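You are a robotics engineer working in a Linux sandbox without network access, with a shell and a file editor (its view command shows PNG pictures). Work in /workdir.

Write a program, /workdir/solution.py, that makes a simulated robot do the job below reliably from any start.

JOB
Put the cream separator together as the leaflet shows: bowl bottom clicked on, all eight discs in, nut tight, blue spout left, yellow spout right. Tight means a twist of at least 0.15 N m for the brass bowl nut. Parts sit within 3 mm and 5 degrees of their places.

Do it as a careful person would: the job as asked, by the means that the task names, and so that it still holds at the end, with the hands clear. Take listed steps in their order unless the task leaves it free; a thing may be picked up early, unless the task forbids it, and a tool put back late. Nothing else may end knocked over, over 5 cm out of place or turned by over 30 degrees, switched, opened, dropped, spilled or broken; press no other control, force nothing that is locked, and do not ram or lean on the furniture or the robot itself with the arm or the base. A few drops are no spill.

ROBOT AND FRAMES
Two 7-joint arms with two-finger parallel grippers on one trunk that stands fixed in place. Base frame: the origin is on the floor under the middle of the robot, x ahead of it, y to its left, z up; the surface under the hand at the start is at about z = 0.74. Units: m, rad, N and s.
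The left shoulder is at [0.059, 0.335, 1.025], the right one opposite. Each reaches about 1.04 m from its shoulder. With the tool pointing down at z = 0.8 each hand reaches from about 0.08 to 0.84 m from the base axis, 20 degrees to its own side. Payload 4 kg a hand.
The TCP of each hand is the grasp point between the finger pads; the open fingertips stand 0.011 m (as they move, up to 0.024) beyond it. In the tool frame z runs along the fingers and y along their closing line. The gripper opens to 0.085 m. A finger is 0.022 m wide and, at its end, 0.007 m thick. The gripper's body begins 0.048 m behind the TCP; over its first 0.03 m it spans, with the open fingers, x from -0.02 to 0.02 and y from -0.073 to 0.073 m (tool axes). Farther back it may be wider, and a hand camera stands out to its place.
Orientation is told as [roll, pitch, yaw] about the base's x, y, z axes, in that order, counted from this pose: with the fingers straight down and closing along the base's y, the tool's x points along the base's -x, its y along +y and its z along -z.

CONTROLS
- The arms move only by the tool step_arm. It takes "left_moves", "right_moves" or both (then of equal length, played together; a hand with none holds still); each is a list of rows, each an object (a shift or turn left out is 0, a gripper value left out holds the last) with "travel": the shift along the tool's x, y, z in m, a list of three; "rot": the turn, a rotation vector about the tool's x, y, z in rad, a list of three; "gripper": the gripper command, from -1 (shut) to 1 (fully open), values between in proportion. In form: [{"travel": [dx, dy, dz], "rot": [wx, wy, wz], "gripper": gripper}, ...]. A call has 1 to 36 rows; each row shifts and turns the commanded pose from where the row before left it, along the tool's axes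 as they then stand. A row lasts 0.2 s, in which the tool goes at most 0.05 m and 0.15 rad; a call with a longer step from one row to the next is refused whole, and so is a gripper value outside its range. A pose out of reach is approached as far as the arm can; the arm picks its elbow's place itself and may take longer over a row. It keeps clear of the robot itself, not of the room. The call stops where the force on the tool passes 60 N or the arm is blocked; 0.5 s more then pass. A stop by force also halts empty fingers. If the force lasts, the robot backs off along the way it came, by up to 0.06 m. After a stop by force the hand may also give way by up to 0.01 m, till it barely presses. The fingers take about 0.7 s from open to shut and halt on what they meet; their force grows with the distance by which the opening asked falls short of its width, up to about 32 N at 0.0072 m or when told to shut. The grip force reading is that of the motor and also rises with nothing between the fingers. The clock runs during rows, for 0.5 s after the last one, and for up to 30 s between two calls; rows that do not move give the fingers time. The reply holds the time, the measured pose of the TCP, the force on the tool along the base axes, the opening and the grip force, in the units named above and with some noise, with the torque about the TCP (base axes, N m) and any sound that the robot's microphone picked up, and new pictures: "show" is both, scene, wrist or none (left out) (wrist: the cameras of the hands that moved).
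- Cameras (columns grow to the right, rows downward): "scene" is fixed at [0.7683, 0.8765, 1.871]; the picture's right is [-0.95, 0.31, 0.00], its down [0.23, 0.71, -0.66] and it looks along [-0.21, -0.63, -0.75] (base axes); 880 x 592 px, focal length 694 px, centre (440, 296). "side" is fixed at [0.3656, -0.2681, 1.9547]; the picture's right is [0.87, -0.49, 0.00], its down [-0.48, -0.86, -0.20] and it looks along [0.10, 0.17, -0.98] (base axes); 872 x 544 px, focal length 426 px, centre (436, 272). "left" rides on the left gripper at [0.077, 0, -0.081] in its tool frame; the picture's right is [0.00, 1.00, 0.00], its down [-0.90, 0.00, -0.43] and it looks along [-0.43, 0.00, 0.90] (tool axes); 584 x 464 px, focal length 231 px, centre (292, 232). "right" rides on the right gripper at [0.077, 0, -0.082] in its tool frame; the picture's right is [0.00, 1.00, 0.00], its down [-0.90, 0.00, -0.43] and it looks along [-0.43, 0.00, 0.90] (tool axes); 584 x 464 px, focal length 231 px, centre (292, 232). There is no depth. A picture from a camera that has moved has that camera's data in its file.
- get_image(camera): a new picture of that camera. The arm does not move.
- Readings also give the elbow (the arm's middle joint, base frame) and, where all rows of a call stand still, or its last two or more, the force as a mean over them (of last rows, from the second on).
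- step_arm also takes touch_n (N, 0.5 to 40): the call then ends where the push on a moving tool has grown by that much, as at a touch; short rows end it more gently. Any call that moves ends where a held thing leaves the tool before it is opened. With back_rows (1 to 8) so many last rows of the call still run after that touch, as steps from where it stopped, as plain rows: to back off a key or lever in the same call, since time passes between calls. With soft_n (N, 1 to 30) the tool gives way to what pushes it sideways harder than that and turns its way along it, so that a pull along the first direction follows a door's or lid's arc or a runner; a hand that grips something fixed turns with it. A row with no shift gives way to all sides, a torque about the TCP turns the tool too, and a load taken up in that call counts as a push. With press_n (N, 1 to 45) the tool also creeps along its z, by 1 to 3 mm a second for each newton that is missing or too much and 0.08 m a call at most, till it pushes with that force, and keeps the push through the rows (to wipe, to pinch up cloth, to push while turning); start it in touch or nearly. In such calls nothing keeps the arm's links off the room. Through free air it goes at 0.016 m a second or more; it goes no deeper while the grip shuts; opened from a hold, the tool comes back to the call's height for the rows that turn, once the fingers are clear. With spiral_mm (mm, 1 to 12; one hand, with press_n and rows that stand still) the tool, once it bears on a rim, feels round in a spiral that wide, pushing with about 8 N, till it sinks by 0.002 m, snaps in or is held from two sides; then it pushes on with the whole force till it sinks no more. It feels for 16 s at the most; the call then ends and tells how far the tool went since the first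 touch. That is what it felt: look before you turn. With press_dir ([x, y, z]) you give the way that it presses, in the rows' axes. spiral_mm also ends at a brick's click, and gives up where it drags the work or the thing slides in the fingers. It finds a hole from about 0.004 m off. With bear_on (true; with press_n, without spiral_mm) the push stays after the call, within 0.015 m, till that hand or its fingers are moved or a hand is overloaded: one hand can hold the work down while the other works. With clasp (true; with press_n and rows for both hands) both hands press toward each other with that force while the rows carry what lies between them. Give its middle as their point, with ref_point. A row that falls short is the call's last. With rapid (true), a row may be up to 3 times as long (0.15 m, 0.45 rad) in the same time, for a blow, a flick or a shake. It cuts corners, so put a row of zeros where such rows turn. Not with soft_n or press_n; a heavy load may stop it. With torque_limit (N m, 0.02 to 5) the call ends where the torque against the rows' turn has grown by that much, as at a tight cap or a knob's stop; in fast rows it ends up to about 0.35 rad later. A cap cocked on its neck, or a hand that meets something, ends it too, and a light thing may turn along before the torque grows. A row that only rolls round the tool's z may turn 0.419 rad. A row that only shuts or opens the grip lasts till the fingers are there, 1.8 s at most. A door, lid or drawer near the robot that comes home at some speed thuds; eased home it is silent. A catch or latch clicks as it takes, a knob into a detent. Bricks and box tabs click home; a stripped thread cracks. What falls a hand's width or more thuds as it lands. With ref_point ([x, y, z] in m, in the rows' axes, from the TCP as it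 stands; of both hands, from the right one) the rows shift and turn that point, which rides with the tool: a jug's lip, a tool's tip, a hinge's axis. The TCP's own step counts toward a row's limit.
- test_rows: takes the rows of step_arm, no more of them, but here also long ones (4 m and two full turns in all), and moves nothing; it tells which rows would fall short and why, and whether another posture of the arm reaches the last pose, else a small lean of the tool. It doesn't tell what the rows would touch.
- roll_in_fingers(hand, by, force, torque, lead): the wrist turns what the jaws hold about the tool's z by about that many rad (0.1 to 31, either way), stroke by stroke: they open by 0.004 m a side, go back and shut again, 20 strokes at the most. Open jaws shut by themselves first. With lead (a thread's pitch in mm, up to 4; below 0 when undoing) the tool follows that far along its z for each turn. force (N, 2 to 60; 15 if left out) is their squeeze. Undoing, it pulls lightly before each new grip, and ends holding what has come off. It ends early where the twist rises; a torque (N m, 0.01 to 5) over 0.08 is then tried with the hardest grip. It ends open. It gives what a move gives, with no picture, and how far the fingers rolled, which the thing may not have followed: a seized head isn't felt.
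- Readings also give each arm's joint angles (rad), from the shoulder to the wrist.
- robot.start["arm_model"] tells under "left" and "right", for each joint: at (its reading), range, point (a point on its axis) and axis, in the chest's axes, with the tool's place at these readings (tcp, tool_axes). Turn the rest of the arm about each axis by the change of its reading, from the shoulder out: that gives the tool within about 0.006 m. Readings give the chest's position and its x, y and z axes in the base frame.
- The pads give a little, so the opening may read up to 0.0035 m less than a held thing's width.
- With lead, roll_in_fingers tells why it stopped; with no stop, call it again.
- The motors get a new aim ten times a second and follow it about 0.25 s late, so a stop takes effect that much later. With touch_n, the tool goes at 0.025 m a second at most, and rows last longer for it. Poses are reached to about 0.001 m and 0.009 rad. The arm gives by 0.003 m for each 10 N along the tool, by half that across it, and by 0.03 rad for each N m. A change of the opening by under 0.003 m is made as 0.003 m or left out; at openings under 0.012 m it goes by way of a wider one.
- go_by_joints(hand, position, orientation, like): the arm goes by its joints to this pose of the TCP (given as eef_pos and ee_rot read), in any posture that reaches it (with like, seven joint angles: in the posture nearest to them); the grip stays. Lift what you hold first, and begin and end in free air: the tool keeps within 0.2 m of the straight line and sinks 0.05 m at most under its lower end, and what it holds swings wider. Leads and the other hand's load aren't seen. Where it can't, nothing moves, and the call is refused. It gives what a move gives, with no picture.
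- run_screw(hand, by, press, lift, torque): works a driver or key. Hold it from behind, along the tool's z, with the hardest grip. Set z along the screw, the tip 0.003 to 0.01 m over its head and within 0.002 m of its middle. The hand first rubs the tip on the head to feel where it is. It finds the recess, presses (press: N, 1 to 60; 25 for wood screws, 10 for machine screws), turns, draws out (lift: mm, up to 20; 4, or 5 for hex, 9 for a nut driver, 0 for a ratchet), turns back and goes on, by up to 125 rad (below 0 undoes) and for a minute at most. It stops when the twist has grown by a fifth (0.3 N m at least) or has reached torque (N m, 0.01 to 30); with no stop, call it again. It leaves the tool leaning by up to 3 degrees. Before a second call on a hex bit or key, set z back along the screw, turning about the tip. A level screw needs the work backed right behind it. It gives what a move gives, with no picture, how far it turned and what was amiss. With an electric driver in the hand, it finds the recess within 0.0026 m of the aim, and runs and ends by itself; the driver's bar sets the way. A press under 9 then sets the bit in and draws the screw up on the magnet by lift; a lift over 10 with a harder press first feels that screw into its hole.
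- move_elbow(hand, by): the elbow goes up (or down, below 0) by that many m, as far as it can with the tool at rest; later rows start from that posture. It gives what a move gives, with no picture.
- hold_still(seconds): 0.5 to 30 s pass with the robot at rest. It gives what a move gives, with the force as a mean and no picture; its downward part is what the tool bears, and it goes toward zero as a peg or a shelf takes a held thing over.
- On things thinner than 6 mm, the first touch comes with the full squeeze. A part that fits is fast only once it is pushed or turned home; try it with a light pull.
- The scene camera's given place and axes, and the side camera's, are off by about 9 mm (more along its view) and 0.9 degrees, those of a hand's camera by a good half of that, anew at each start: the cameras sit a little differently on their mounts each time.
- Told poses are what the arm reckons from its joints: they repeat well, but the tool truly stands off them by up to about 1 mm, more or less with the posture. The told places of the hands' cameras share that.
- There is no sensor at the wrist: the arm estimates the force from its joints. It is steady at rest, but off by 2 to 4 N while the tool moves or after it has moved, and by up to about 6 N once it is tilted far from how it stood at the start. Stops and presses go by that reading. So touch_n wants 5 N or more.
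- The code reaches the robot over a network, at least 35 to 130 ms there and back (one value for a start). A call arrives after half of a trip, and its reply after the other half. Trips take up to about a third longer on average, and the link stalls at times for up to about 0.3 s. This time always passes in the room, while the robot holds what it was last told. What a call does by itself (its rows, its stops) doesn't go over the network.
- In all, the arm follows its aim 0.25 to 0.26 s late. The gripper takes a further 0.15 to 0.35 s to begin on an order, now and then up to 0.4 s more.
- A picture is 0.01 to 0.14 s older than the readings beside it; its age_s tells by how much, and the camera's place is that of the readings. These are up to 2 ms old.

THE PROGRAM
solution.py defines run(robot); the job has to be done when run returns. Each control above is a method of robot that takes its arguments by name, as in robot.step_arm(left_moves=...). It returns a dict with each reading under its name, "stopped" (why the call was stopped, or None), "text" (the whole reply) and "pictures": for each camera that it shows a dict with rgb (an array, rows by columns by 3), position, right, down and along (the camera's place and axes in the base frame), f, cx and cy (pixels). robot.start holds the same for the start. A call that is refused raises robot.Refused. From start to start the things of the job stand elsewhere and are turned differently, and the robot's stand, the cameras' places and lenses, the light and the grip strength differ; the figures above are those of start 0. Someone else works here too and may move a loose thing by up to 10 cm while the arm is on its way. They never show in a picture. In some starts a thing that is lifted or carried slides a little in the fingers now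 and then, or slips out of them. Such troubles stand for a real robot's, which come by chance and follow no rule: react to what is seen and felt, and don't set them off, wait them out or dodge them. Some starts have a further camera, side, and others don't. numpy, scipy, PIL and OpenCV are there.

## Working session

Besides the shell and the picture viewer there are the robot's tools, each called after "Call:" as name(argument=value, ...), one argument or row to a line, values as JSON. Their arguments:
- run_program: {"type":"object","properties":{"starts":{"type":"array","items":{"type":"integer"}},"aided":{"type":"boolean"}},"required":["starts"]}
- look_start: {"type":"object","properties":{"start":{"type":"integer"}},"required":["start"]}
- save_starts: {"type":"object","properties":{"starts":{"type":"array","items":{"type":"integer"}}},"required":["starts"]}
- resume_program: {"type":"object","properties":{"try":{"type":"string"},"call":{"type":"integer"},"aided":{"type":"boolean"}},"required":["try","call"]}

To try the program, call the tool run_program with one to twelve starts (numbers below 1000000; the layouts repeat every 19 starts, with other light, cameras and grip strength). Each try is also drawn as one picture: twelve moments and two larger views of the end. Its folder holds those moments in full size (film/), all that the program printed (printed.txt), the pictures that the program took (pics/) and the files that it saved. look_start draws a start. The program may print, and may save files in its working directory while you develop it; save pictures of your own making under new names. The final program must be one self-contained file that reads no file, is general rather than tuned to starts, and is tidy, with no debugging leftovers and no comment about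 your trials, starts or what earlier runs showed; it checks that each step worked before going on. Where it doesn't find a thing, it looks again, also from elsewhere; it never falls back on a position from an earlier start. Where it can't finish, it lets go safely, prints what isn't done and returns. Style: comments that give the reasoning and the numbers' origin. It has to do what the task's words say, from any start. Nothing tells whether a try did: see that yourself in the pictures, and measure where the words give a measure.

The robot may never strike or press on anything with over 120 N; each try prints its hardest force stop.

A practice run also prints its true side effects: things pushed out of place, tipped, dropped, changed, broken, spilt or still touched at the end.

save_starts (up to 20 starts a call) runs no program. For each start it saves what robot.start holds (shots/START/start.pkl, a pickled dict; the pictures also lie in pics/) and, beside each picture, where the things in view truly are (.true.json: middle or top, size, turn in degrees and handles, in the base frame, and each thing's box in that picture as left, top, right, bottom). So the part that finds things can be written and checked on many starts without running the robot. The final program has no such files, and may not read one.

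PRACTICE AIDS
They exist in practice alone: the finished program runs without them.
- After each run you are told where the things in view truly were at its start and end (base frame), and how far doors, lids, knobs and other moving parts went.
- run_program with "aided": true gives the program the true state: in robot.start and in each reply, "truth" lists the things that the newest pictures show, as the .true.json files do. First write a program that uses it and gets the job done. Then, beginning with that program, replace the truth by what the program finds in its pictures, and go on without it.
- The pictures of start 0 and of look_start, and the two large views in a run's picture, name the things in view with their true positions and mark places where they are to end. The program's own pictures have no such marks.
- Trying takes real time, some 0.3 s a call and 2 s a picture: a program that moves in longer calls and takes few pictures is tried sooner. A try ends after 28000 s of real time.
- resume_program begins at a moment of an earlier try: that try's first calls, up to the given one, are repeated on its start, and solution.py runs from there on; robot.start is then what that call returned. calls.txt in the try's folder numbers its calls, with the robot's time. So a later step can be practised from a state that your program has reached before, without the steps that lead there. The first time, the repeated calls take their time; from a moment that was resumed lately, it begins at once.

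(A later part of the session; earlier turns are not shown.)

```bash
cd /workdir; cat src/1_*.py src/2_*.py
```

```text
"""Put the cream separator together in the order of its leaflet.

The hand cameras find each part by laying the outlines of its measured shape over the pictures.
A small planner picks the hand and the grip, by way of a stop on the table where no one grip
serves both ends. Every part is looked at before it is gripped, in the fingers, and in its seat.

Lengths are in m unless a table says mm. A pose is a 4 x 4 matrix; a part's frame has its origin
in the middle of its foot and z along its axis.
"""
from copy import copy
from dataclasses import dataclass, replace
from functools import cached_property, lru_cache
from itertools import islice, product

import cv2
import numpy as np
from scipy.ndimage import maximum_filter
from scipy.spatial.transform import Rotation

TABLE = 0.74  # height of the table's top, from the job's description
MM = 0.001
DEG = np.pi / 180
UP = np.array([0.0, 0.0, 1.0])


class Trouble(Exception):
    """A step did not go as expected; the text says what was seen or felt."""


# ---------------------------------------------------------------------------------------------
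# Poses
# ---------------------------------------------------------------------------------------------

def norm(v):
    return np.linalg.norm(v, axis=-1)


def unit(v):
    return v / np.maximum(norm(v)[..., None], 1e-12)


def wrap(angle):
    return (angle + np.pi) % (2 * np.pi) - np.pi


def frame(axes=np.eye(3), origin=(0, 0, 0)):
    pose = np.zeros(np.broadcast_shapes(np.shape(axes)[:-2], np.shape(origin)[:-1]) + (4, 4))
    pose[..., :3, :3], pose[..., :3, 3], pose[..., 3, 3] = axes, origin, 1
    return pose


def shift(x=0.0, y=0.0, z=0.0):
    return frame(origin=np.stack(np.broadcast_arrays(x, y, z), -1))


def turn(rotation_vector):
    shape = np.shape(rotation_vector)[:-1]
    axes = Rotation.from_rotvec(np.reshape(rotation_vector, (-1, 3))).as_matrix()
    return frame(axes.reshape(shape + (3, 3)))


def spin(angle):
    return turn(np.multiply.outer(angle, UP))


def pitch(angle):
    return turn(np.multiply.outer(angle, [0.0, 1.0, 0.0]))


def inverse(pose):
    return np.linalg.inv(pose)


def place(pose):
    return pose[..., :3, 3]


def axis(pose):
    return pose[..., :3, 2]


def moved(pose, points):
    """The points (n by 3) of a frame as seen from outside it, for one pose or an array of them."""
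    return points @ np.swapaxes(pose[..., :3, :3], -1, -2) + pose[..., None, :3, 3]


def rotation_vector(pose):
    return Rotation.from_matrix(pose[:3, :3]).as_rotvec()


def swing(a, b):
    """The rotation vector of the shortest turn from direction a to direction b."""
    normal = np.cross(a, b)
    return unit(normal) * np.arctan2(norm(normal), a @ b)


def tilt(pose):
    return np.arccos(np.clip(pose[..., 2, 2], -1, 1))


def heading(pose):
    return np.arctan2(pose[1, 0], pose[0, 0])


def motion(step):
    """The pose for a shift (three numbers) and a rotation vector (three more)."""
    return frame(origin=step[..., :3]) @ turn(step[..., 3:])


def lattice(*ranges):
    """All combinations of the values, one to a row."""
    return np.stack(np.meshgrid(*ranges, indexing="ij"), -1).reshape(-1, len(ranges))


def batches(rows):
    """The rows, a few hundred at a time, which keeps the arrays of a search small."""
    return np.array_split(rows, 1 + len(rows) // 300)


def spread(reach, step):
    """Values a step apart from -reach to reach, 0 among them."""
    count = int(round(reach / step))
    return np.arange(-count, count + 1) * step


# ---------------------------------------------------------------------------------------------
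# Shapes
# ---------------------------------------------------------------------------------------------

class Turned:
    """A solid of revolution, given by the corners (radius, height; mm) of its section."""

    CELL, BORDER = 0.5 * MM, 80 * MM  # of the table of distances

    def __init__(self, corners, pose=np.eye(4)):
        self.pose = pose
        self.corners = np.array(corners) * MM
        self.sides = np.roll(self.corners, -1, 0) - self.corners
        bends = (unit(self.sides) * unit(np.roll(self.sides, 1, 0))).sum(1)
        self.rims = self.corners[(self.corners[:, 0] > 0) & (bends < np.cos(25 * DEG))]
        size = np.round((self.corners.max(0) + [self.BORDER, 2 * self.BORDER]) / self.CELL).astype(int)
        outside = np.ones(size[::-1], np.uint8)
        outline = np.round((self.corners + [0, self.BORDER]) / self.CELL).astype(np.int32)
        cv2.fillPoly(outside, [outline], 0)
        self.distances = cv2.distanceTransform(outside, cv2.DIST_L2, 5) * self.CELL

    def distance(self, points):
        """How far the points are from the solid: 0 inside, and counted only up to BORDER."""
        rows = (points[..., 2] + self.BORDER) / self.CELL + 0.5
        columns = np.hypot(points[..., 0], points[..., 1]) / self.CELL + 0.5
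        return self.distances[np.clip(rows, 0, self.distances.shape[0] - 1).astype(int),
                              np.clip(columns, 0, self.distances.shape[1] - 1).astype(int)]

    def skin(self, gap):
        """Points all over the surface, about a gap apart."""
        rings = [self.ring(*(corner + share * side), gap)[0]
                 for corner, side in zip(self.corners, self.sides) if corner[0] or side[0]
                 for share in np.arange(0, 1, 1 / np.ceil(norm(side) / gap))]
        return np.concatenate(rings)

    @staticmethod
    def ring(radius, height, gap):
        angles = np.linspace(0, 2 * np.pi, int(2 * np.pi * radius / gap) + 3, endpoint=False)
        cos, sin, zero = np.cos(angles), np.sin(angles), np.zeros_like(angles)
        return np.c_[radius * cos, radius * sin, zero + height], np.c_[-sin, cos, zero]

    def lines(self, eye, gap):
        """Points and directions of the lines that an eye may see: the rims and the outlines."""
        found = [self.ring(radius, height, gap) for radius, height in self.rims]
        for (radius, height), (dr, dz) in zip(self.corners, self.sides):
            if abs(dz) < 4 * MM or not (radius or dr):
                continue
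            # The outline of a cone runs where its normal is square to the line of sight.
            cosine = (radius + dr / dz * (eye[2] - height)) / max(np.hypot(*eye[:2]), 1e-6)
            if abs(cosine) >= 1:
                continue
            count = int(np.hypot(dr, dz) / gap) + 1
            shares = (np.arange(count)[:, None] + 0.5) / count
            for angle in np.arctan2(eye[1], eye[0]) + np.arccos(cosine) * np.array([-1, 1]):
                outward = np.array([np.cos(angle), np.sin(angle), 0])
                along = dr * outward + dz * UP
                found.append((radius * outward + height * UP + shares * along,
                              np.tile(unit(along), (count, 1))))
        return [np.concatenate(each) for each in zip(*found)]

    def hides(self, points, eye):
        """Whether the solid lies between each point and the eye: a ray cuts each cone twice."""
        rays = unit(eye - points)
        (r0, z0), (dr, dz) = self.corners.T, self.sides.T
        start, ray = points[:, None], rays[:, None]
        offset, slope = dz * r0 + dr * (start[..., 2] - z0), dr * ray[..., 2]
        a = dz ** 2 * (ray[..., :2] ** 2).sum(-1) - slope ** 2
        b = dz ** 2 * (ray[..., :2] * start[..., :2]).sum(-1) - slope * offset
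        c = dz ** 2 * (start[..., :2] ** 2).sum(-1) - offset ** 2
        root = np.sqrt(np.maximum(b * b - a * c, 0))
        hidden = np.zeros(len(points), bool)
        for far in (-b + root, -b - root):
            far = far / np.where(a == 0, 1e-30, a)
            cut = start + far[..., None] * ray
            r, z = np.hypot(cut[..., 0], cut[..., 1]) - r0, cut[..., 2] - z0
            share = (r * dr + z * dz) / (dr ** 2 + dz ** 2)
            on_side = (abs(share - 0.5) < 0.5) & (np.hypot(r - share * dr, z - share * dz) < 1e-5)
            hidden |= (on_side & (far > 0.3 * MM) & (far < norm(eye - points)[:, None])).any(1)
        return hidden


class Block:
    """A box of a size (mm) round the origin of its pose."""

    def __init__(self, size, pose):
        self.pose = pose
        self.half = np.array(size) * MM / 2

    def distance(self, points):
        return norm(np.maximum(abs(points) - self.half, 0))

    def skin(self, gap):
        shares = lattice(*[np.linspace(-1, 1, int(2 * half / gap) + 2) for half in self.half])
        return shares[abs(shares).max(1) == 1] * self.half

    def lines(self, eye, gap):
        shares = lattice(*[np.linspace(-1, 1, int(2 * half / gap) + 2) for half in self.half])
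        shares = shares[(abs(shares) == 1).sum(1) == 2]
        return shares * self.half, 1.0 * (abs(shares) < 1)

    def hides(self, points, eye):
        rays = eye - points + 1e-12
        ends = (np.array([-1, 1])[:, None, None] * (self.half - 0.1 * MM) - points) / rays
        return np.maximum(ends.min(0).max(1), 0) < np.minimum(ends.max(0).min(1), 1)


@dataclass(eq=False)
class Kind:
    """A sort of thing on the table."""

    name: str
    paint: str
    solids: list
    span: float = 0  # degrees of turn about its own axis that have to be told apart
    two_way: bool = False  # whether it is the same upside down

    def __post_init__(self):
        self.skin = np.concatenate([moved(s.pose, s.skin(7 * MM)) for s in self.solids])
        self.height = self.skin[:, 2].max()
        self.radius = norm(self.skin[:, :2]).max()
        self.middle = UP * self.height / 2
        self.bound = norm(self.skin - self.middle).max()

    def above_table(self, pose):
        return moved(pose, self.skin)[:, 2].min() > TABLE - MM

    def rests(self):
        """The poses in which it may lie over the table's origin: upright, then on those long sides
        of its section's hull that its weight falls within. A spout on its side rolls either way
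        till its pipe meets the table."""
        poses = [shift(z=TABLE)]
        if isinstance(self.solids[-1], Turned):
            half, weight = self.solids[-1].corners, np.array([0, self.skin[:, 2].mean()])
            hull = cv2.convexHull(np.vstack([half, half * [-1, 1]]).astype(np.float32))[:, 0]
            for corner, side in zip(hull, np.roll(hull, -1, 0) - hull):
                angle = np.arctan2(side[1], side[0]) % (2 * np.pi)
                stable = norm(side) > 0.5 * self.bound and 0 < (weight - corner) @ side < side @ side
                if stable and 0 < angle < (179 if self.two_way else 181) * DEG:
                    pose = shift(z=TABLE) @ pitch(angle) @ shift(-corner[0], 0, -corner[1])
                    roll = next(roll for roll in np.arange(180) * DEG if self.above_table(pose @ spin(roll)))
                    poses += [pose @ spin(each) for each in {roll, -roll}]
        return [shift(*-moved(pose, self.middle[None])[0, :2]) @ pose for pose in poses]


def pipe(start, end):
    """The pipe of a spout, between two points (radius, height; mm) on the part's x side."""
    run = np.subtract(end, start)
    pose = shift(start[0] * MM, 0, start[1] * MM) @ pitch(np.arctan2(*run))
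    return Turned([(0, 0), (8.3, 0), (8.3, norm(run)), (0, norm(run))], pose)


# The sections were measured in close pictures of the parts, to about half a millimetre.
BASE = Kind("base", "green", [Turned([
    (0, 0), (70, 0), (70, 7), (62, 7), (58, 56), (54, 60), (45, 60), (45, 63), (43, 66.5), (4, 66.5),
    (4, 96), (0, 96)])])
BOTTOM = Kind("bowl bottom", "steel", [Turned([
    (4.7, 0), (40, 0), (40, 14), (38, 14), (38, 8), (25, 8), (11.5, 30), (7.8, 30), (7.8, 107),
    (5.5, 110), (4.7, 110)])])
RING = Kind("rubber ring", "red", [Turned([(32, 0), (37, 0), (37, 5), (32, 5)])], two_way=True)
DISC = Kind("disc", "steel", [Turned([
    (29, 0), (31, 0), (16, 22), (12.8, 22), (12.8, 26), (8.5, 26), (8.5, 21), (15, 21)])])
TOP_DISC = Kind("top disc", "white", [Turned([
    (29, 0), (31, 0), (16, 22), (13, 22), (13, 36), (8.5, 36), (8.5, 21), (15, 21)])])
HOOD = Kind("hood", "steel", [Turned([
    (35, 0), (37, 0), (37, 50), (17, 79), (17, 88), (8.5, 88), (8.5, 82), (15, 79), (35, 50)])])
NUT = Kind("nut", "yellow", [Turned([
    (8.7, 0), (14.1, 0), (14.8, 0.7), (14.8, 9), (14.1, 9.7), (8.7, 9.7), (8.3, 9.3), (8.3, 0.4)])],
    two_way=True)
BLUE = Kind("blue spout", "blue", [pipe((57, 82.5), (111.5, 72)), Turned([
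    (46, 0), (49, 0), (49, 68), (58, 68), (58, 92), (55, 92), (55, 71), (30, 71), (30, 89), (27, 89),
    (27, 68), (46, 68)])], span=360)
YELLOW = Kind("yellow spout", "yellow", [pipe((57, 22), (111.5, 12.5)), Turned([
    (52, 0), (54.5, 0), (54.5, 6), (58, 6), (58, 32), (55, 32), (55, 9), (21, 19), (21, 16), (52, 6)])],
    span=360)
CHAMBER = Kind("float chamber", "white", [Turned([
    (52, 0), (54.5, 0), (54.5, 6), (58, 6), (58, 40), (55, 40), (55, 12), (28.5, 12), (28.5, 21.5),
    (26, 21.5), (26, 12), (3.5, 12), (3.5, 6), (52, 6)])])
FLOAT = Kind("float", "red", [Turned([
    (0, 0), (22.8, 0), (24.8, 2), (24.8, 10), (22.8, 12), (7.8, 12), (7.8, 20), (6.8, 21), (0, 21)])])
TANK = Kind("tank", "steel", [Turned([
    (52, 0), (54.5, 0), (54.5, 6), (58, 6), (68, 34), (69.5, 63.5), (71.5, 63.5), (71.5, 65.5),
    (67.5, 65.5), (66.5, 34), (56, 9), (11.5, 9), (11.5, 27), (6.5, 27), (6.5, 9), (0, 9), (0, 6),
    (52, 6)])])
PLUG = Kind("plug", "black", [Turned([
    (0, 0), (4.5, 0), (5.8, 2), (5.8, 61), (10.1, 61), (10.8, 61.7), (10.8, 78), (8.9, 80), (0, 80)])])
STAND = Kind("wooden stand", "wood", [Block((57, 57, 26), shift(z=13 * MM))], span=90)
REST = Kind("wooden rest", "wood", [Block((8, 60, 10), shift(x * MM, 0, 5 * MM)) for x in (-25, 25)]
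            + [Block((42, 8, 4), shift(z=2 * MM))], span=180)
LEAFLET = Kind("leaflet", "white", [Block((297, 420, 2), pitch(-58 * DEG) @ shift(148.5 * MM))],
               span=60)  # it faces the reader


@dataclass(eq=False)
class Thing:
    """One thing, and where it is believed to be."""

    kind: Kind
    pose: np.ndarray
    fitted: bool = False  # whether it sits in its place on the separator
    propped: bool = False  # whether it leans on something rather than rests on the table
    strayed: bool = False  # whether it was lost, and may have fallen over

    @property
    def lies(self):
        return 20 * DEG < tilt(self.pose) < 160 * DEG

    @property
    def aimed(self):
        """Whether a turn about the vertical changes how it looks."""
        return self.kind.span > 0 or self.lies

    @property
    def middle(self):
        return moved(self.pose, self.kind.middle[None])[0]

    @property
    def skin(self):
        return moved(self.pose, self.kind.skin)

    def footprint(self):
        return cv2.convexHull(self.skin[:, :2].astype(np.float32))

    def overlaps(self, other):
        """Whether the two claim the same spot of the table. Things may lie on the wooden ones,
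        and stand under what is fitted on the base."""
        if (self.kind.paint == "wood") != (other.kind.paint == "wood") or other.fitted and other.kind is not BASE:
            return False
        if norm(self.middle - other.middle) > self.kind.bound + other.kind.bound:
            return False
        prints = [thing.footprint() / MM for thing in (self, other)]
        return cv2.intersectConvexConvex(*prints)[0] > 0.35 * min(map(cv2.contourArea, prints))

    def solids(self):
        return [(solid, self.pose @ solid.pose) for solid in self.kind.solids]

    def distance(self, points):
        return np.min([solid.distance(moved(inverse(pose), points))
                       for solid, pose in self.solids()], 0)

    def hides(self, points, eye):
        hidden = np.zeros(len(points), bool)
        rays = unit(eye - points)
        near = norm(np.cross(self.middle - points, rays)) < self.kind.bound
        for solid, pose in self.solids() if near.any() else ():
            local = moved(inverse(pose), np.vstack([points[near], eye]))
            hidden[near] |= solid.hides(local[:-1], local[-1])
        return hidden

    def lines(self, eye, gap):
        """Points and directions along the thing's edges and outlines, hidden ones among them."""
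        found = []
        for solid, pose in self.solids():
            points, directions = solid.lines(moved(inverse(pose), eye[None])[0], gap)
            found.append((moved(pose, points), directions @ pose[:3, :3].T))
        return [np.concatenate(each) for each in zip(*found)]


def without(things, *some):
    return [other for other in things if other not in some]


def as_one(things):
    """The things joined into one, in the frame of the first."""
    solids = []
    for solid, pose in (pair for thing in things for pair in thing.solids()):
        solids.append(copy(solid))
        solids[-1].pose = inverse(things[0].pose) @ pose
    return Thing(Kind("several things", "", solids), things[0].pose)
```

```bash
cd /workdir; cat src/3_*.py src/4_*.py
```

```text
# ---------------------------------------------------------------------------------------------
# Seeing
# ---------------------------------------------------------------------------------------------

TRUST = 0.25  # weight of an edge point that is a pixel off; low, as neighbours share their errors
FEW = 20  # points added to each count, which discounts the fit of what is barely in view


def finger_reach(opening):
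    """How far the fingertips stand beyond the TCP. They swing on links 57 mm long."""
    return (24.3 - 57.15) * MM + np.sqrt((57.15 * MM) ** 2 - (opening / 2 - 5 * MM) ** 2)


def finger_pieces(opening):
    """The convex pieces of the gripper: half their width along x, and their section in y and z."""
    gap, tip = opening / 2 / MM, finger_reach(opening) / MM
    pad = [(gap, tip), (gap + 7, tip), (gap + 13, tip - 38), (gap, tip - 38)]
    heel = [(gap + 2, tip - 38), (gap + 14, tip - 36), (gap + 31, tip - 47), (gap + 29, tip - 56),
            (gap + 2, tip - 48)]
    inner_link = [(gap + 2, tip - 43), (gap + 12, tip - 39), (20, -72), (7, -72)]
    outer_link = [(gap + 32, tip - 48), (gap + 20, tip - 48), (30, -72), (gap / 2 + 50, -72)]
    palm = [(0, -60), (25, -60), (38, -72), (0, -72)]
    return [(half * MM, np.array(section) * [side * MM, MM]) for side in (-1, 1) for half, section
            in ((11, pad), (14, heel), (20, inner_link), (14, outer_link), (27, palm))]


def ramp(value, none, full):
    return np.clip((value - none) / (full - none), 0, 1)


def paints(red, blue, light):
    """How well colours fit each paint, from 0 to 1.

    The arguments are the logarithms of red to green, blue to green and brightness, less the same
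    of the brown table top; that takes out the camera's cast and the light. The ramps lie between
    the ranges that were measured on the things and on the top.
    """
    grey = ramp(blue - red, 0.1, 0.22) * ramp(red, -0.45, -0.3)
    return {"table": ramp(np.hypot(red, blue), 0.12, 0.07) * ramp(abs(light), 0.9, 0.6),
            "steel": grey * ramp(light, -1.1, -0.7),
            "white": grey * ramp(light, 0.1, 0.55),
            "red": ramp(red, 0.12, 0.3) * ramp(blue, -0.5, -0.3),
            "blue": ramp(blue, 0.3, 0.45) * ramp(red, -0.25, -0.4),
            "yellow": ramp(blue, -0.1, -0.25) * ramp(red, 0.25, 0.12),
            "green": ramp(red, -0.3, -0.5) * ramp(blue, 0.3, 0.15),
            "wood": ramp(light, 0.3, 0.55) * ramp(blue, 0.12, 0.04) * ramp(red, 0.15, 0.05),
            "black": grey * ramp(light, -0.2, -0.55)}


PAINTS = {name: number for number, name in enumerate(paints(0, 0, 0))}


class View:
    """A picture of a hand's camera, made ready for finding things."""

    def __init__(self, picture, hand):
        axes = np.c_[picture["right"], picture["down"], picture["along"]]
        self.told = frame(Rotation.from_matrix(axes).as_matrix(), picture["position"])
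        if hand.camera is None:
            hand.camera = inverse(hand.measured) @ self.told
        self.hand, self.tool, self.opening = hand, self.told @ inverse(hand.camera), hand.opening
        self.focal = picture["f"]
        self.centre = np.array([picture["cx"], picture["cy"]]) - 0.5  # counted in pixels' middles
        self.size = np.array(picture["rgb"].shape[1::-1])

        image = cv2.GaussianBlur(np.float32(picture["rgb"]), (0, 0), 0.7)
        dx, dy = (cv2.Sobel(image, cv2.CV_32F, *way, scale=1 / 8) for way in ((1, 0), (0, 1)))
        # The doubled angle of each edge, as a vector whose length is near 1 where it is distinct.
        doubled = np.dstack([(dx * dx - dy * dy).sum(2), (2 * dx * dy).sum(2)]) \
            / ((dx * dx + dy * dy).sum(2, keepdims=True) + 6 ** 2)
        self.sharp, self.soft = np.float16(doubled), np.float16(cv2.GaussianBlur(doubled, (0, 0), 2))
        self.image = np.uint8(image + 0.5)
        self.mask_fingers()

    @cached_property
    def paints(self):
        """How well each pixel fits each paint, from 0 to 255."""
        logs = np.log(np.float32(np.dstack([self.image, self.image.mean(2)])) + 6)
        tones = np.dstack([logs[..., 0] - logs[..., 1], logs[..., 2] - logs[..., 1], logs[..., 3]])
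        # In front of the robot, most of what is seen is the table's top.
        pixels, _ = self.project(lattice(np.arange(0.42, 0.75, 0.01), spread(0.5, 0.01), [TABLE]))
        pixels = pixels[self.read(self.free, pixels)]
        if self.hand.brown is None or len(pixels) > 300:
            self.hand.brown = np.median(self.read(tones, pixels), 0)
        tones -= self.hand.brown
        # Its sheen changes slowly over the picture, so each pixel is set against the top near it.
        top = np.float32(self.free & (abs(tones) < (0.1, 0.1, 0.5)).all(2))[..., None]
        sums = cv2.blur(np.dstack([tones * top, top]), (121, 121))
        tones -= sums[..., :3] / (sums[..., 3:] + 0.03)
        return np.dstack([np.uint8(255 * fit) for fit in paints(*np.moveaxis(tones, 2, 0)).values()])

    def mask_fingers(self):
        """Mark as free what shows the room rather than the gripper or the picture's border."""
        covered = np.zeros(self.size[::-1], np.uint8)
        for half, section in finger_pieces(self.opening):
            corners = np.array([(x, y, z) for x in (-half, half) for y, z in section])
            pixels, _ = self.project(moved(self.tool, corners))
            cv2.fillConvexPoly(covered, cv2.convexHull(pixels.round().astype(np.int32)), 1)
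        self.free = np.cumsum(cv2.dilate(covered, np.ones((7, 7))), 0) == 0  # the hand rises from below
        self.free[[0, 1, -2, -1]] = self.free[:, [0, 1, -2, -1]] = False

    @property
    def pose(self):
        return self.told @ self.hand.mount

    @property
    def eye(self):
        return place(self.pose)

    def project(self, points):
        local = (points - self.eye) @ self.pose[:3, :3]
        depth = np.maximum(local[..., 2], 5 * MM)
        return local[..., :2] / depth[..., None] * self.focal + self.centre, depth

    def read(self, image, pixels):
        index = np.clip(pixels + 0.5, 0, self.size - 1).astype(np.int32)
        return image.reshape(-1, *image.shape[2:]).take(index[..., 1] * self.size[0] + index[..., 0], 0)

    def visible(self, points, directions, things):
        """The points of lines that the things don't hide, and the lines' normals in the picture."""
        keep = self.read(self.free, self.project(points)[0])
        for thing in things:
            keep[keep] = ~thing.hides(points[keep], self.eye)
        points, directions = points[keep], directions[keep]
        along = unit(self.project(points + 0.1 * MM * directions)[0] - self.project(points)[0])
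        return points, along[:, ::-1] * [1, -1]

    def lines(self, thing, others=(), gap=4):
        """The thing's visible lines, a point every so many pixels."""
        gap = gap * norm(thing.middle - self.eye) / self.focal
        return self.visible(*thing.lines(self.eye, gap), [thing, *others])

    def agreement(self, pixels, normals, soft=False):
        """For each point, 1 on a distinct edge that runs its way, -1 across one, 0 on none."""
        (x, y), edges = np.float32(normals.T), self.read(self.soft if soft else self.sharp, pixels)
        return edges[..., 0] * (x * x - y * y) + edges[..., 1] * (2 * x * y)

    def slide(self, points, normals, reach):
        """As edges(), but all points move as one: no line can then be taken for its neighbour."""
        slides, pixels = lattice(spread(reach, 1), spread(reach, 1)), self.project(points)[0]
        scores = np.concatenate([self.agreement(pixels + some[:, None], normals).sum(1) for some in batches(slides)])
        distinct = scores.max() > 0.35 * (len(points) + FEW)
        return normals @ slides[scores.argmax()], np.full(len(points), float(distinct))

    def edges(self, points, normals, reach):
        """How far along each normal (pixels) the nearest distinct edge lies, and its weight."""
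        steps = spread(reach + 1, 0.25)
        pixels = (self.project(points)[0][:, None] + steps[:, None] * normals[:, None]).astype(np.float32)
        samples = cv2.remap(np.float32(self.image), pixels, None, cv2.INTER_CUBIC)
        slope, steps = norm(samples[:, 4:] - samples[:, :-4]), steps[3:-3]
        before, here, after = slope[:, :-2], slope[:, 1:-1], slope[:, 2:]
        merit = (here >= before) * (here > after) * here / (here + 20) * np.exp(-(steps / reach) ** 2)
        best = np.arange(len(points)), merit.argmax(1)
        bend = np.minimum(before[best] - 2 * here[best] + after[best], -1e-6)
        offset = steps[best[1]] + np.clip(0.125 * (before[best] - after[best]) / bend, -0.25, 0.25)
        return offset, (merit[best] > 0) * here[best] ** 2 / (here[best] ** 2 + 15 ** 2)

    def band(self, points, normals):
        """As edges(), but for the middle of a red band within 9 mm."""
        pixels, depths = self.project(points)
        steps = np.outer(self.focal / depths, spread(9 * MM, 0.25 * MM))
        pixels = pixels[:, None] + steps[..., None] * normals[:, None]
        red = self.read(self.paints, pixels)[..., PAINTS["red"]] / 255
        whole = self.read(self.free, pixels).all(1) & (red.mean(1) > 0.12)
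        return (red * steps).sum(1) / (red.sum(1) + 1e-6), 1.0 * whole

    def misses(self, thing, others, reach):
        """Points on the thing, their normals, how far along these they are seen, and how surely."""
        if thing.kind is RING:  # its edges lie too close together to be told apart
            points, directions = Turned.ring(*RING.solids[0].corners.mean(0), 2 * MM)
            points, directions = moved(thing.pose, points), directions @ thing.pose[:3, :3].T
            points, normals = self.visible(points, directions, others)
            return points, normals, *self.band(points, normals)
        points, normals = self.lines(thing, others)
        if len(points) < 8:
            return points, normals, np.zeros(len(points)), np.zeros(len(points))
        return points, normals, *(self.slide if reach > 3 else self.edges)(points, normals, reach)


def adjust(things, views, freedom, others=(), reaches=(3, 2, 1.5, 1.5), about=None, hand=None):
    """Move the things till their lines lie on the edges in the views (Gauss-Newton).

    freedom says how far a thing may be off, along and about the x, y and z of the frame "about";
    without one, those of the base, at the thing's middle. reaches tell for each round how many
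    pixels away an edge is sought. With a hand, the mount of its camera is found too.
    """
    spreads = np.r_[np.tile(freedom, len(things)), [4 * MM] * 3, [0.6 * DEG] * 3] + 1e-9
    if hand is None:
        spreads[-6:] = 1e-9
    total = np.zeros(len(spreads))
    pivots = [frame(origin=thing.middle) if about is None else about for thing in things]
    for reach in reaches:
        matrix, vector = np.diag(spreads ** -2), -total / spreads ** 2
        for (number, thing), view in product(enumerate(things), views):
            points, normals, offsets, weights = view.misses(thing, without(others, thing), reach)
            weights = TRUST * weights / (1 + (offsets / (0.35 * reach)) ** 2)
            pixels, depths = view.project(points)
            axes, pivot = view.pose[:3, :3], pivots[number]
            sway = (normals * (pixels - view.centre)).sum(1)
            slopes = np.c_[normals * view.focal, -sway] / depths[:, None] @ axes.T
            rows = np.c_[slopes @ pivot[:3, :3], np.cross(points - place(pivot), slopes) @ pivot[:3, :3],
                         -slopes @ axes, -np.cross(points - view.eye, slopes) @ axes]
            index = np.r_[6 * number:6 * number + 6, -6:0]
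            matrix[np.ix_(index, index)] += rows.T @ (rows * weights[:, None])
            vector[index] += rows.T @ (weights * offsets)
        step = spreads * np.linalg.solve(matrix * np.outer(spreads, spreads), vector * spreads)
        total += step
        for thing, pivot, own in zip(things, pivots, step.reshape(-1, 6)):
            thing.pose = pivot @ motion(own) @ inverse(pivot) @ thing.pose
        if hand is not None:
            hand.mount = hand.mount @ motion(step[-6:])


# ---------------------------------------------------------------------------------------------
# Finding
# ---------------------------------------------------------------------------------------------

FAINT = 0.25  # the least fit that bears out a belief
SURE = 0.42  # the least fit of a thing that counts as seen
PLAIN = 0.62  # and the fit from which there is no need to look further


def fits(thing, views, others, motions=np.eye(4)[None], soft=False):
    """How well the thing fits after each motion: about 0.7 where it is, under 0.4 where it is not."""
    total, count = np.zeros(len(motions)), FEW
    for view in views:
        points, normals = view.lines(thing, others, gap=max(4, thing.kind.bound / (12 * MM)))
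        for some in batches(np.arange(len(motions))):
            pixels, _ = view.project(moved(motions[some], points))
            total[some] += (view.agreement(pixels, normals, soft) * view.read(view.free, pixels)).sum(1)
        count += len(points)
    return total / count


def match(thing, views, others, motions=np.eye(4)[None], soft=False):
    """Leave the thing in the motion where it fits best, and tell how well."""
    scores = fits(thing, views, others, motions, soft)
    thing.pose = motions[scores.argmax()] @ thing.pose
    return scores.max()


def refit(thing, views, others, about, ranges, freedom):
    """Find the thing near its believed pose, and tell how well it fits.

    The ranges are shifts along and turns about the x, y and z of the frame "about". The believed
    pose and the best few of those are adjusted; the farther one ends, the better it has to fit.
    """
    motions = about @ motion(lattice(*ranges)) @ inverse(about)
    scores = fits(thing, views, others, motions, soft=True).reshape([len(each) for each in ranges])
    peaks = np.flatnonzero(scores == maximum_filter(scores, 3))
    trials = []
    for start in (np.eye(4), *motions[peaks[np.argsort(-scores.flat[peaks])[:6]]]):
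        trial = replace(thing, pose=start @ thing.pose)
        adjust([trial], views, freedom, others, (3 if trials else 5, 3, 2, 1.5, 1.5), about)
        fit = match(trial, views, others)
        doubt = 0.15 * ramp(norm(trial.skin - thing.skin).max(), 0.5 * MM, 5 * MM)
        trials.append((fit - doubt, fit, trial.pose))
    _, fit, thing.pose = max(trials, key=lambda trial: trial[0])
    return fit


def slides(thing, reach, step):
    """Motions over the table, with turns where they show."""
    x, y, arc = lattice(spread(reach, step), spread(reach, step), spread(reach * thing.aimed, step)).T
    return shift(x, y) @ shift(*thing.middle) @ spin(arc / thing.kind.bound) @ shift(*-thing.middle)


def fit_of(thing, views, others):
    """How well the thing fits where it is. A spout is first turned to where its pipe is seen,
    which is too small a share of the whole to be found with it; without the pipe it doesn't fit."""
    if thing.kind.span < 360:
        return match(thing, views, others)
    kind, trials = replace(thing.kind, solids=thing.kind.solids[:1]), []
    for pose in thing.pose @ spin(spread(30 if thing.fitted else 180, 6) * DEG):
        alone, turns = Thing(kind, pose), pose @ spin(spread(3, 1) * DEG) @ inverse(pose)
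        trials.append((match(alone, views, [replace(thing, pose=pose), *others], turns), alone.pose))
    fit, pose = max(trials, key=lambda pair: pair[0])
    if fit < (0.15 if thing.fitted else FAINT):  # in its seat, it is seen against its own colour
        return fit
    thing.pose = pose
    return match(thing, views, others)


def hanging(disc, views, others):
    """The first disc as it hangs with one edge on the ring, if it does. It then tilts about its neck,
    by so little that a free fit takes the ring's edge for its own; so both states are tried outright."""
    neck = disc.pose @ shift(z=24 * MM)
    tilted = raised(neck, 1.2 * MM) @ spin(np.arange(12) * 30 * DEG) @ pitch(4.7 * DEG) @ inverse(neck)
    trials = [replace(disc, pose=change @ disc.pose) for change in (np.eye(4), *tilted)]
    scores = np.array([np.mean([fits(trial, [view], others, slides(disc, 1.2 * MM, 0.3 * MM)).max() for view in views])
                       for trial in trials])
    return trials[scores.argmax()] if scores.max() > scores[0] + 0.015 else None


def settle(thing, views, others):
    """Fit the thing flat on the table, or propped on something where several views show that.
    Tell how well it fits."""
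    spin_freedom, others = 5 * DEG * thing.aimed, without(others, thing)
    adjust([thing], views, [3 * MM, 3 * MM, 0, 0, 0, spin_freedom], others)
    if len(views) > 1:
        free, flat = replace(thing, propped=True), match(thing, views, others)
        freedom = [3 * MM, 3 * MM, 5 * MM, 8 * DEG, 8 * DEG, spin_freedom]
        if flat < PLAIN and thing.kind.paint != "wood" and thing.kind is not LEAFLET:
            ranges = [spread(12 * MM, 4 * MM)] * 2 + [np.arange(-4, 29, 4) * MM] + [spread(36 * DEG, 9 * DEG)] * 2
            refit(free, views[:3], others, frame(origin=thing.middle), ranges + [[0]], freedom)
        adjust([free], views, freedom, others, (3, 3, 2, 1.5))
        better = thing.kind is RING or match(free, views, others) > flat + 0.05
        if thing.propped or (better and (free.skin - thing.skin)[:, 2].max() > 3.5 * MM):
            thing.pose, thing.propped = free.pose, True
    return fit_of(thing, views, others)


def locate(thing, views, others):
    """Settle the thing by close views, within a finger's width of where it is believed to be; one
    that has strayed, either way up. Tell how well it fits."""
    trials = [replace(thing)]
    if thing.strayed and not (thing.lies or thing.propped or thing.kind.two_way):
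        trials.append(replace(thing, pose=thing.pose @ shift(z=thing.kind.height) @ pitch(np.pi)))
    for trial in trials:
        if not trial.propped:
            match(trial, views, others, slides(trial, 9 * MM, 1.5 * MM), soft=True)
    fit, best = max(((settle(trial, views, others), trial) for trial in trials), key=lambda pair: pair[0])
    thing.pose, thing.propped = best.pose, best.propped
    return fit


def best_views(thing, views, count=5):
    """The views that show the most of the thing, and the largest."""
    def worth(view):
        pixels, depths = view.project(thing.skin[::5])
        return np.mean(view.read(view.free, pixels)) ** 2 / norm(thing.middle - view.eye)

    return [view for view in sorted(views, key=worth, reverse=True)[:count] if worth(view) > 0]


class Colours:
    """The paints that the views agree on in the space over the table, cell by cell."""

    CELL = 6 * MM

    def __init__(self, views):
        # The space spans what the arms reach, up to the top of the highest part.
        xs, ys, heights = (np.arange(*span, self.CELL) for span in ((0.1, 1.15), (-0.9, 0.9), (0, 0.115)))
        self.floor, layers = lattice(xs, ys, [TABLE]).reshape(len(xs), len(ys), 3), []
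        for height in heights:
            cells, total, weights = self.floor + height * UP, 0, 1e-6
            for view in views:
                pixels, _ = view.project(cells)
                weight = np.float32(view.read(view.free, pixels) / norm(cells - view.eye) ** 2)[..., None]
                total, weights = total + view.read(view.paints, pixels) * weight, weights + weight
            layers.append(np.uint8(total / weights))
        self.cells = np.moveaxis(np.array(layers), 3, 0).copy()

    def paint(self, name, layer=0):
        return self.cells[PAINTS[name], layer] / np.float32(255)

    def table(self):
        """The corners of the table's top: the rectangle round the largest brown patch."""
        brown = cv2.morphologyEx(np.uint8(self.paint("table") > 0.6), cv2.MORPH_OPEN, np.ones((3, 3)))
        _, labels, sizes, _ = cv2.connectedComponentsWithStats(brown)
        patch = self.floor[labels == 1 + sizes[1:, cv2.CC_STAT_AREA].argmax(), :2]
        return cv2.boxPoints(cv2.minAreaRect(patch.astype(np.float32)))

    def vote(self, kind, pose):
        """For each spot, how much of the kind's paint lies on it there, with bare table round it."""
        cells = np.round((moved(pose, kind.skin) - TABLE * UP) / self.CELL).astype(int)
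        cells = cells[cells[:, 2] < self.cells.shape[1]]
        size = abs(cells[:, :2]).max() + 4
        covered = np.zeros((2 * size + 1, 2 * size + 1), np.uint8)
        covered[cells[:, 0] + size, cells[:, 1] + size] = 1
        halo = np.float32(cv2.dilate(covered, np.ones((7, 7))) - cv2.dilate(covered, np.ones((3, 3))))
        sample = np.random.default_rng(0).permutation(cells)[:150]
        on = sum(np.roll(self.paint(kind.paint, max(z, 0)), (-x, -y), (0, 1)) for x, y, z in sample) / len(sample)
        return on * (0.2 + cv2.filter2D(self.paint("table"), -1, halo / halo.sum()))

    def guesses(self, kind, rest, table):
        """The poses on the table that the colours speak for, the likeliest first."""
        span = 360 if Thing(kind, rest).lies else kind.span
        poses = spin(spread(span / 2, 10) * DEG) @ rest
        votes = np.array([self.vote(kind, pose) for pose in poses])
        best = votes.max(0)
        peaks = np.argwhere((best == maximum_filter(best, 7)) & (best > 0.08))
        peaks = sorted(map(tuple, peaks), key=lambda cell: -best[cell])
        return [shift(*self.floor[cell][:2]) @ poses[votes[:, cell[0], cell[1]].argmax()]
                for cell in peaks if inside(table, self.floor[cell]) > -20 * MM]


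def inside(outline, point):
    """How far the point lies inside the outline; below 0 outside."""
    return cv2.pointPolygonTest(outline, (float(point[0]), float(point[1])), True)


def find(wanted, views, known, table, fallen=False):
    """Search the views for the wanted kinds beside the known things; strike those found off the list.

    The colours give guesses and the edges judge them. Each round takes the best ones, which
    leaves fewer false guesses for the next. Unless they may have fallen, things are taken to
    stand upright till the last round.
    """
    colours, found = Colours(views) if wanted else None, []
    for upright, least, tries in ((not fallen, 0.55, 4), (not fallen, 0.5, 8), (False, SURE, 12)):
        scored = []
        for kind in dict.fromkeys(wanted):
            for rest in kind.rests()[:1 if upright else None]:
                guesses = (Thing(kind, pose) for pose in colours.guesses(kind, rest, table))
                guesses = (guess for guess in guesses if not any(map(guess.overlaps, known + found)))
                for guess in islice(guesses, tries + 2 * wanted.count(kind)):
                    seen, step = best_views(guess, views), max(3 * MM, kind.bound / 40)
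                    for reach in (5 * step, 3 * step):
                        match(guess, seen[:3], known + found, slides(guess, reach, step), soft=True)
                    scored.append((match(guess, seen, known + found, slides(guess, step, step / 3)), guess))
        # From afar, a flat part looks much the same upside down; upright is likelier.
        for score, guess in sorted(scored, key=lambda pair: 0.04 * (tilt(pair[1].pose) > DEG) - pair[0]):
            if score > least and guess.kind in wanted and not any(map(guess.overlaps, known + found)):
                wanted.remove(guess.kind)
                found.append(guess)
    return found
```

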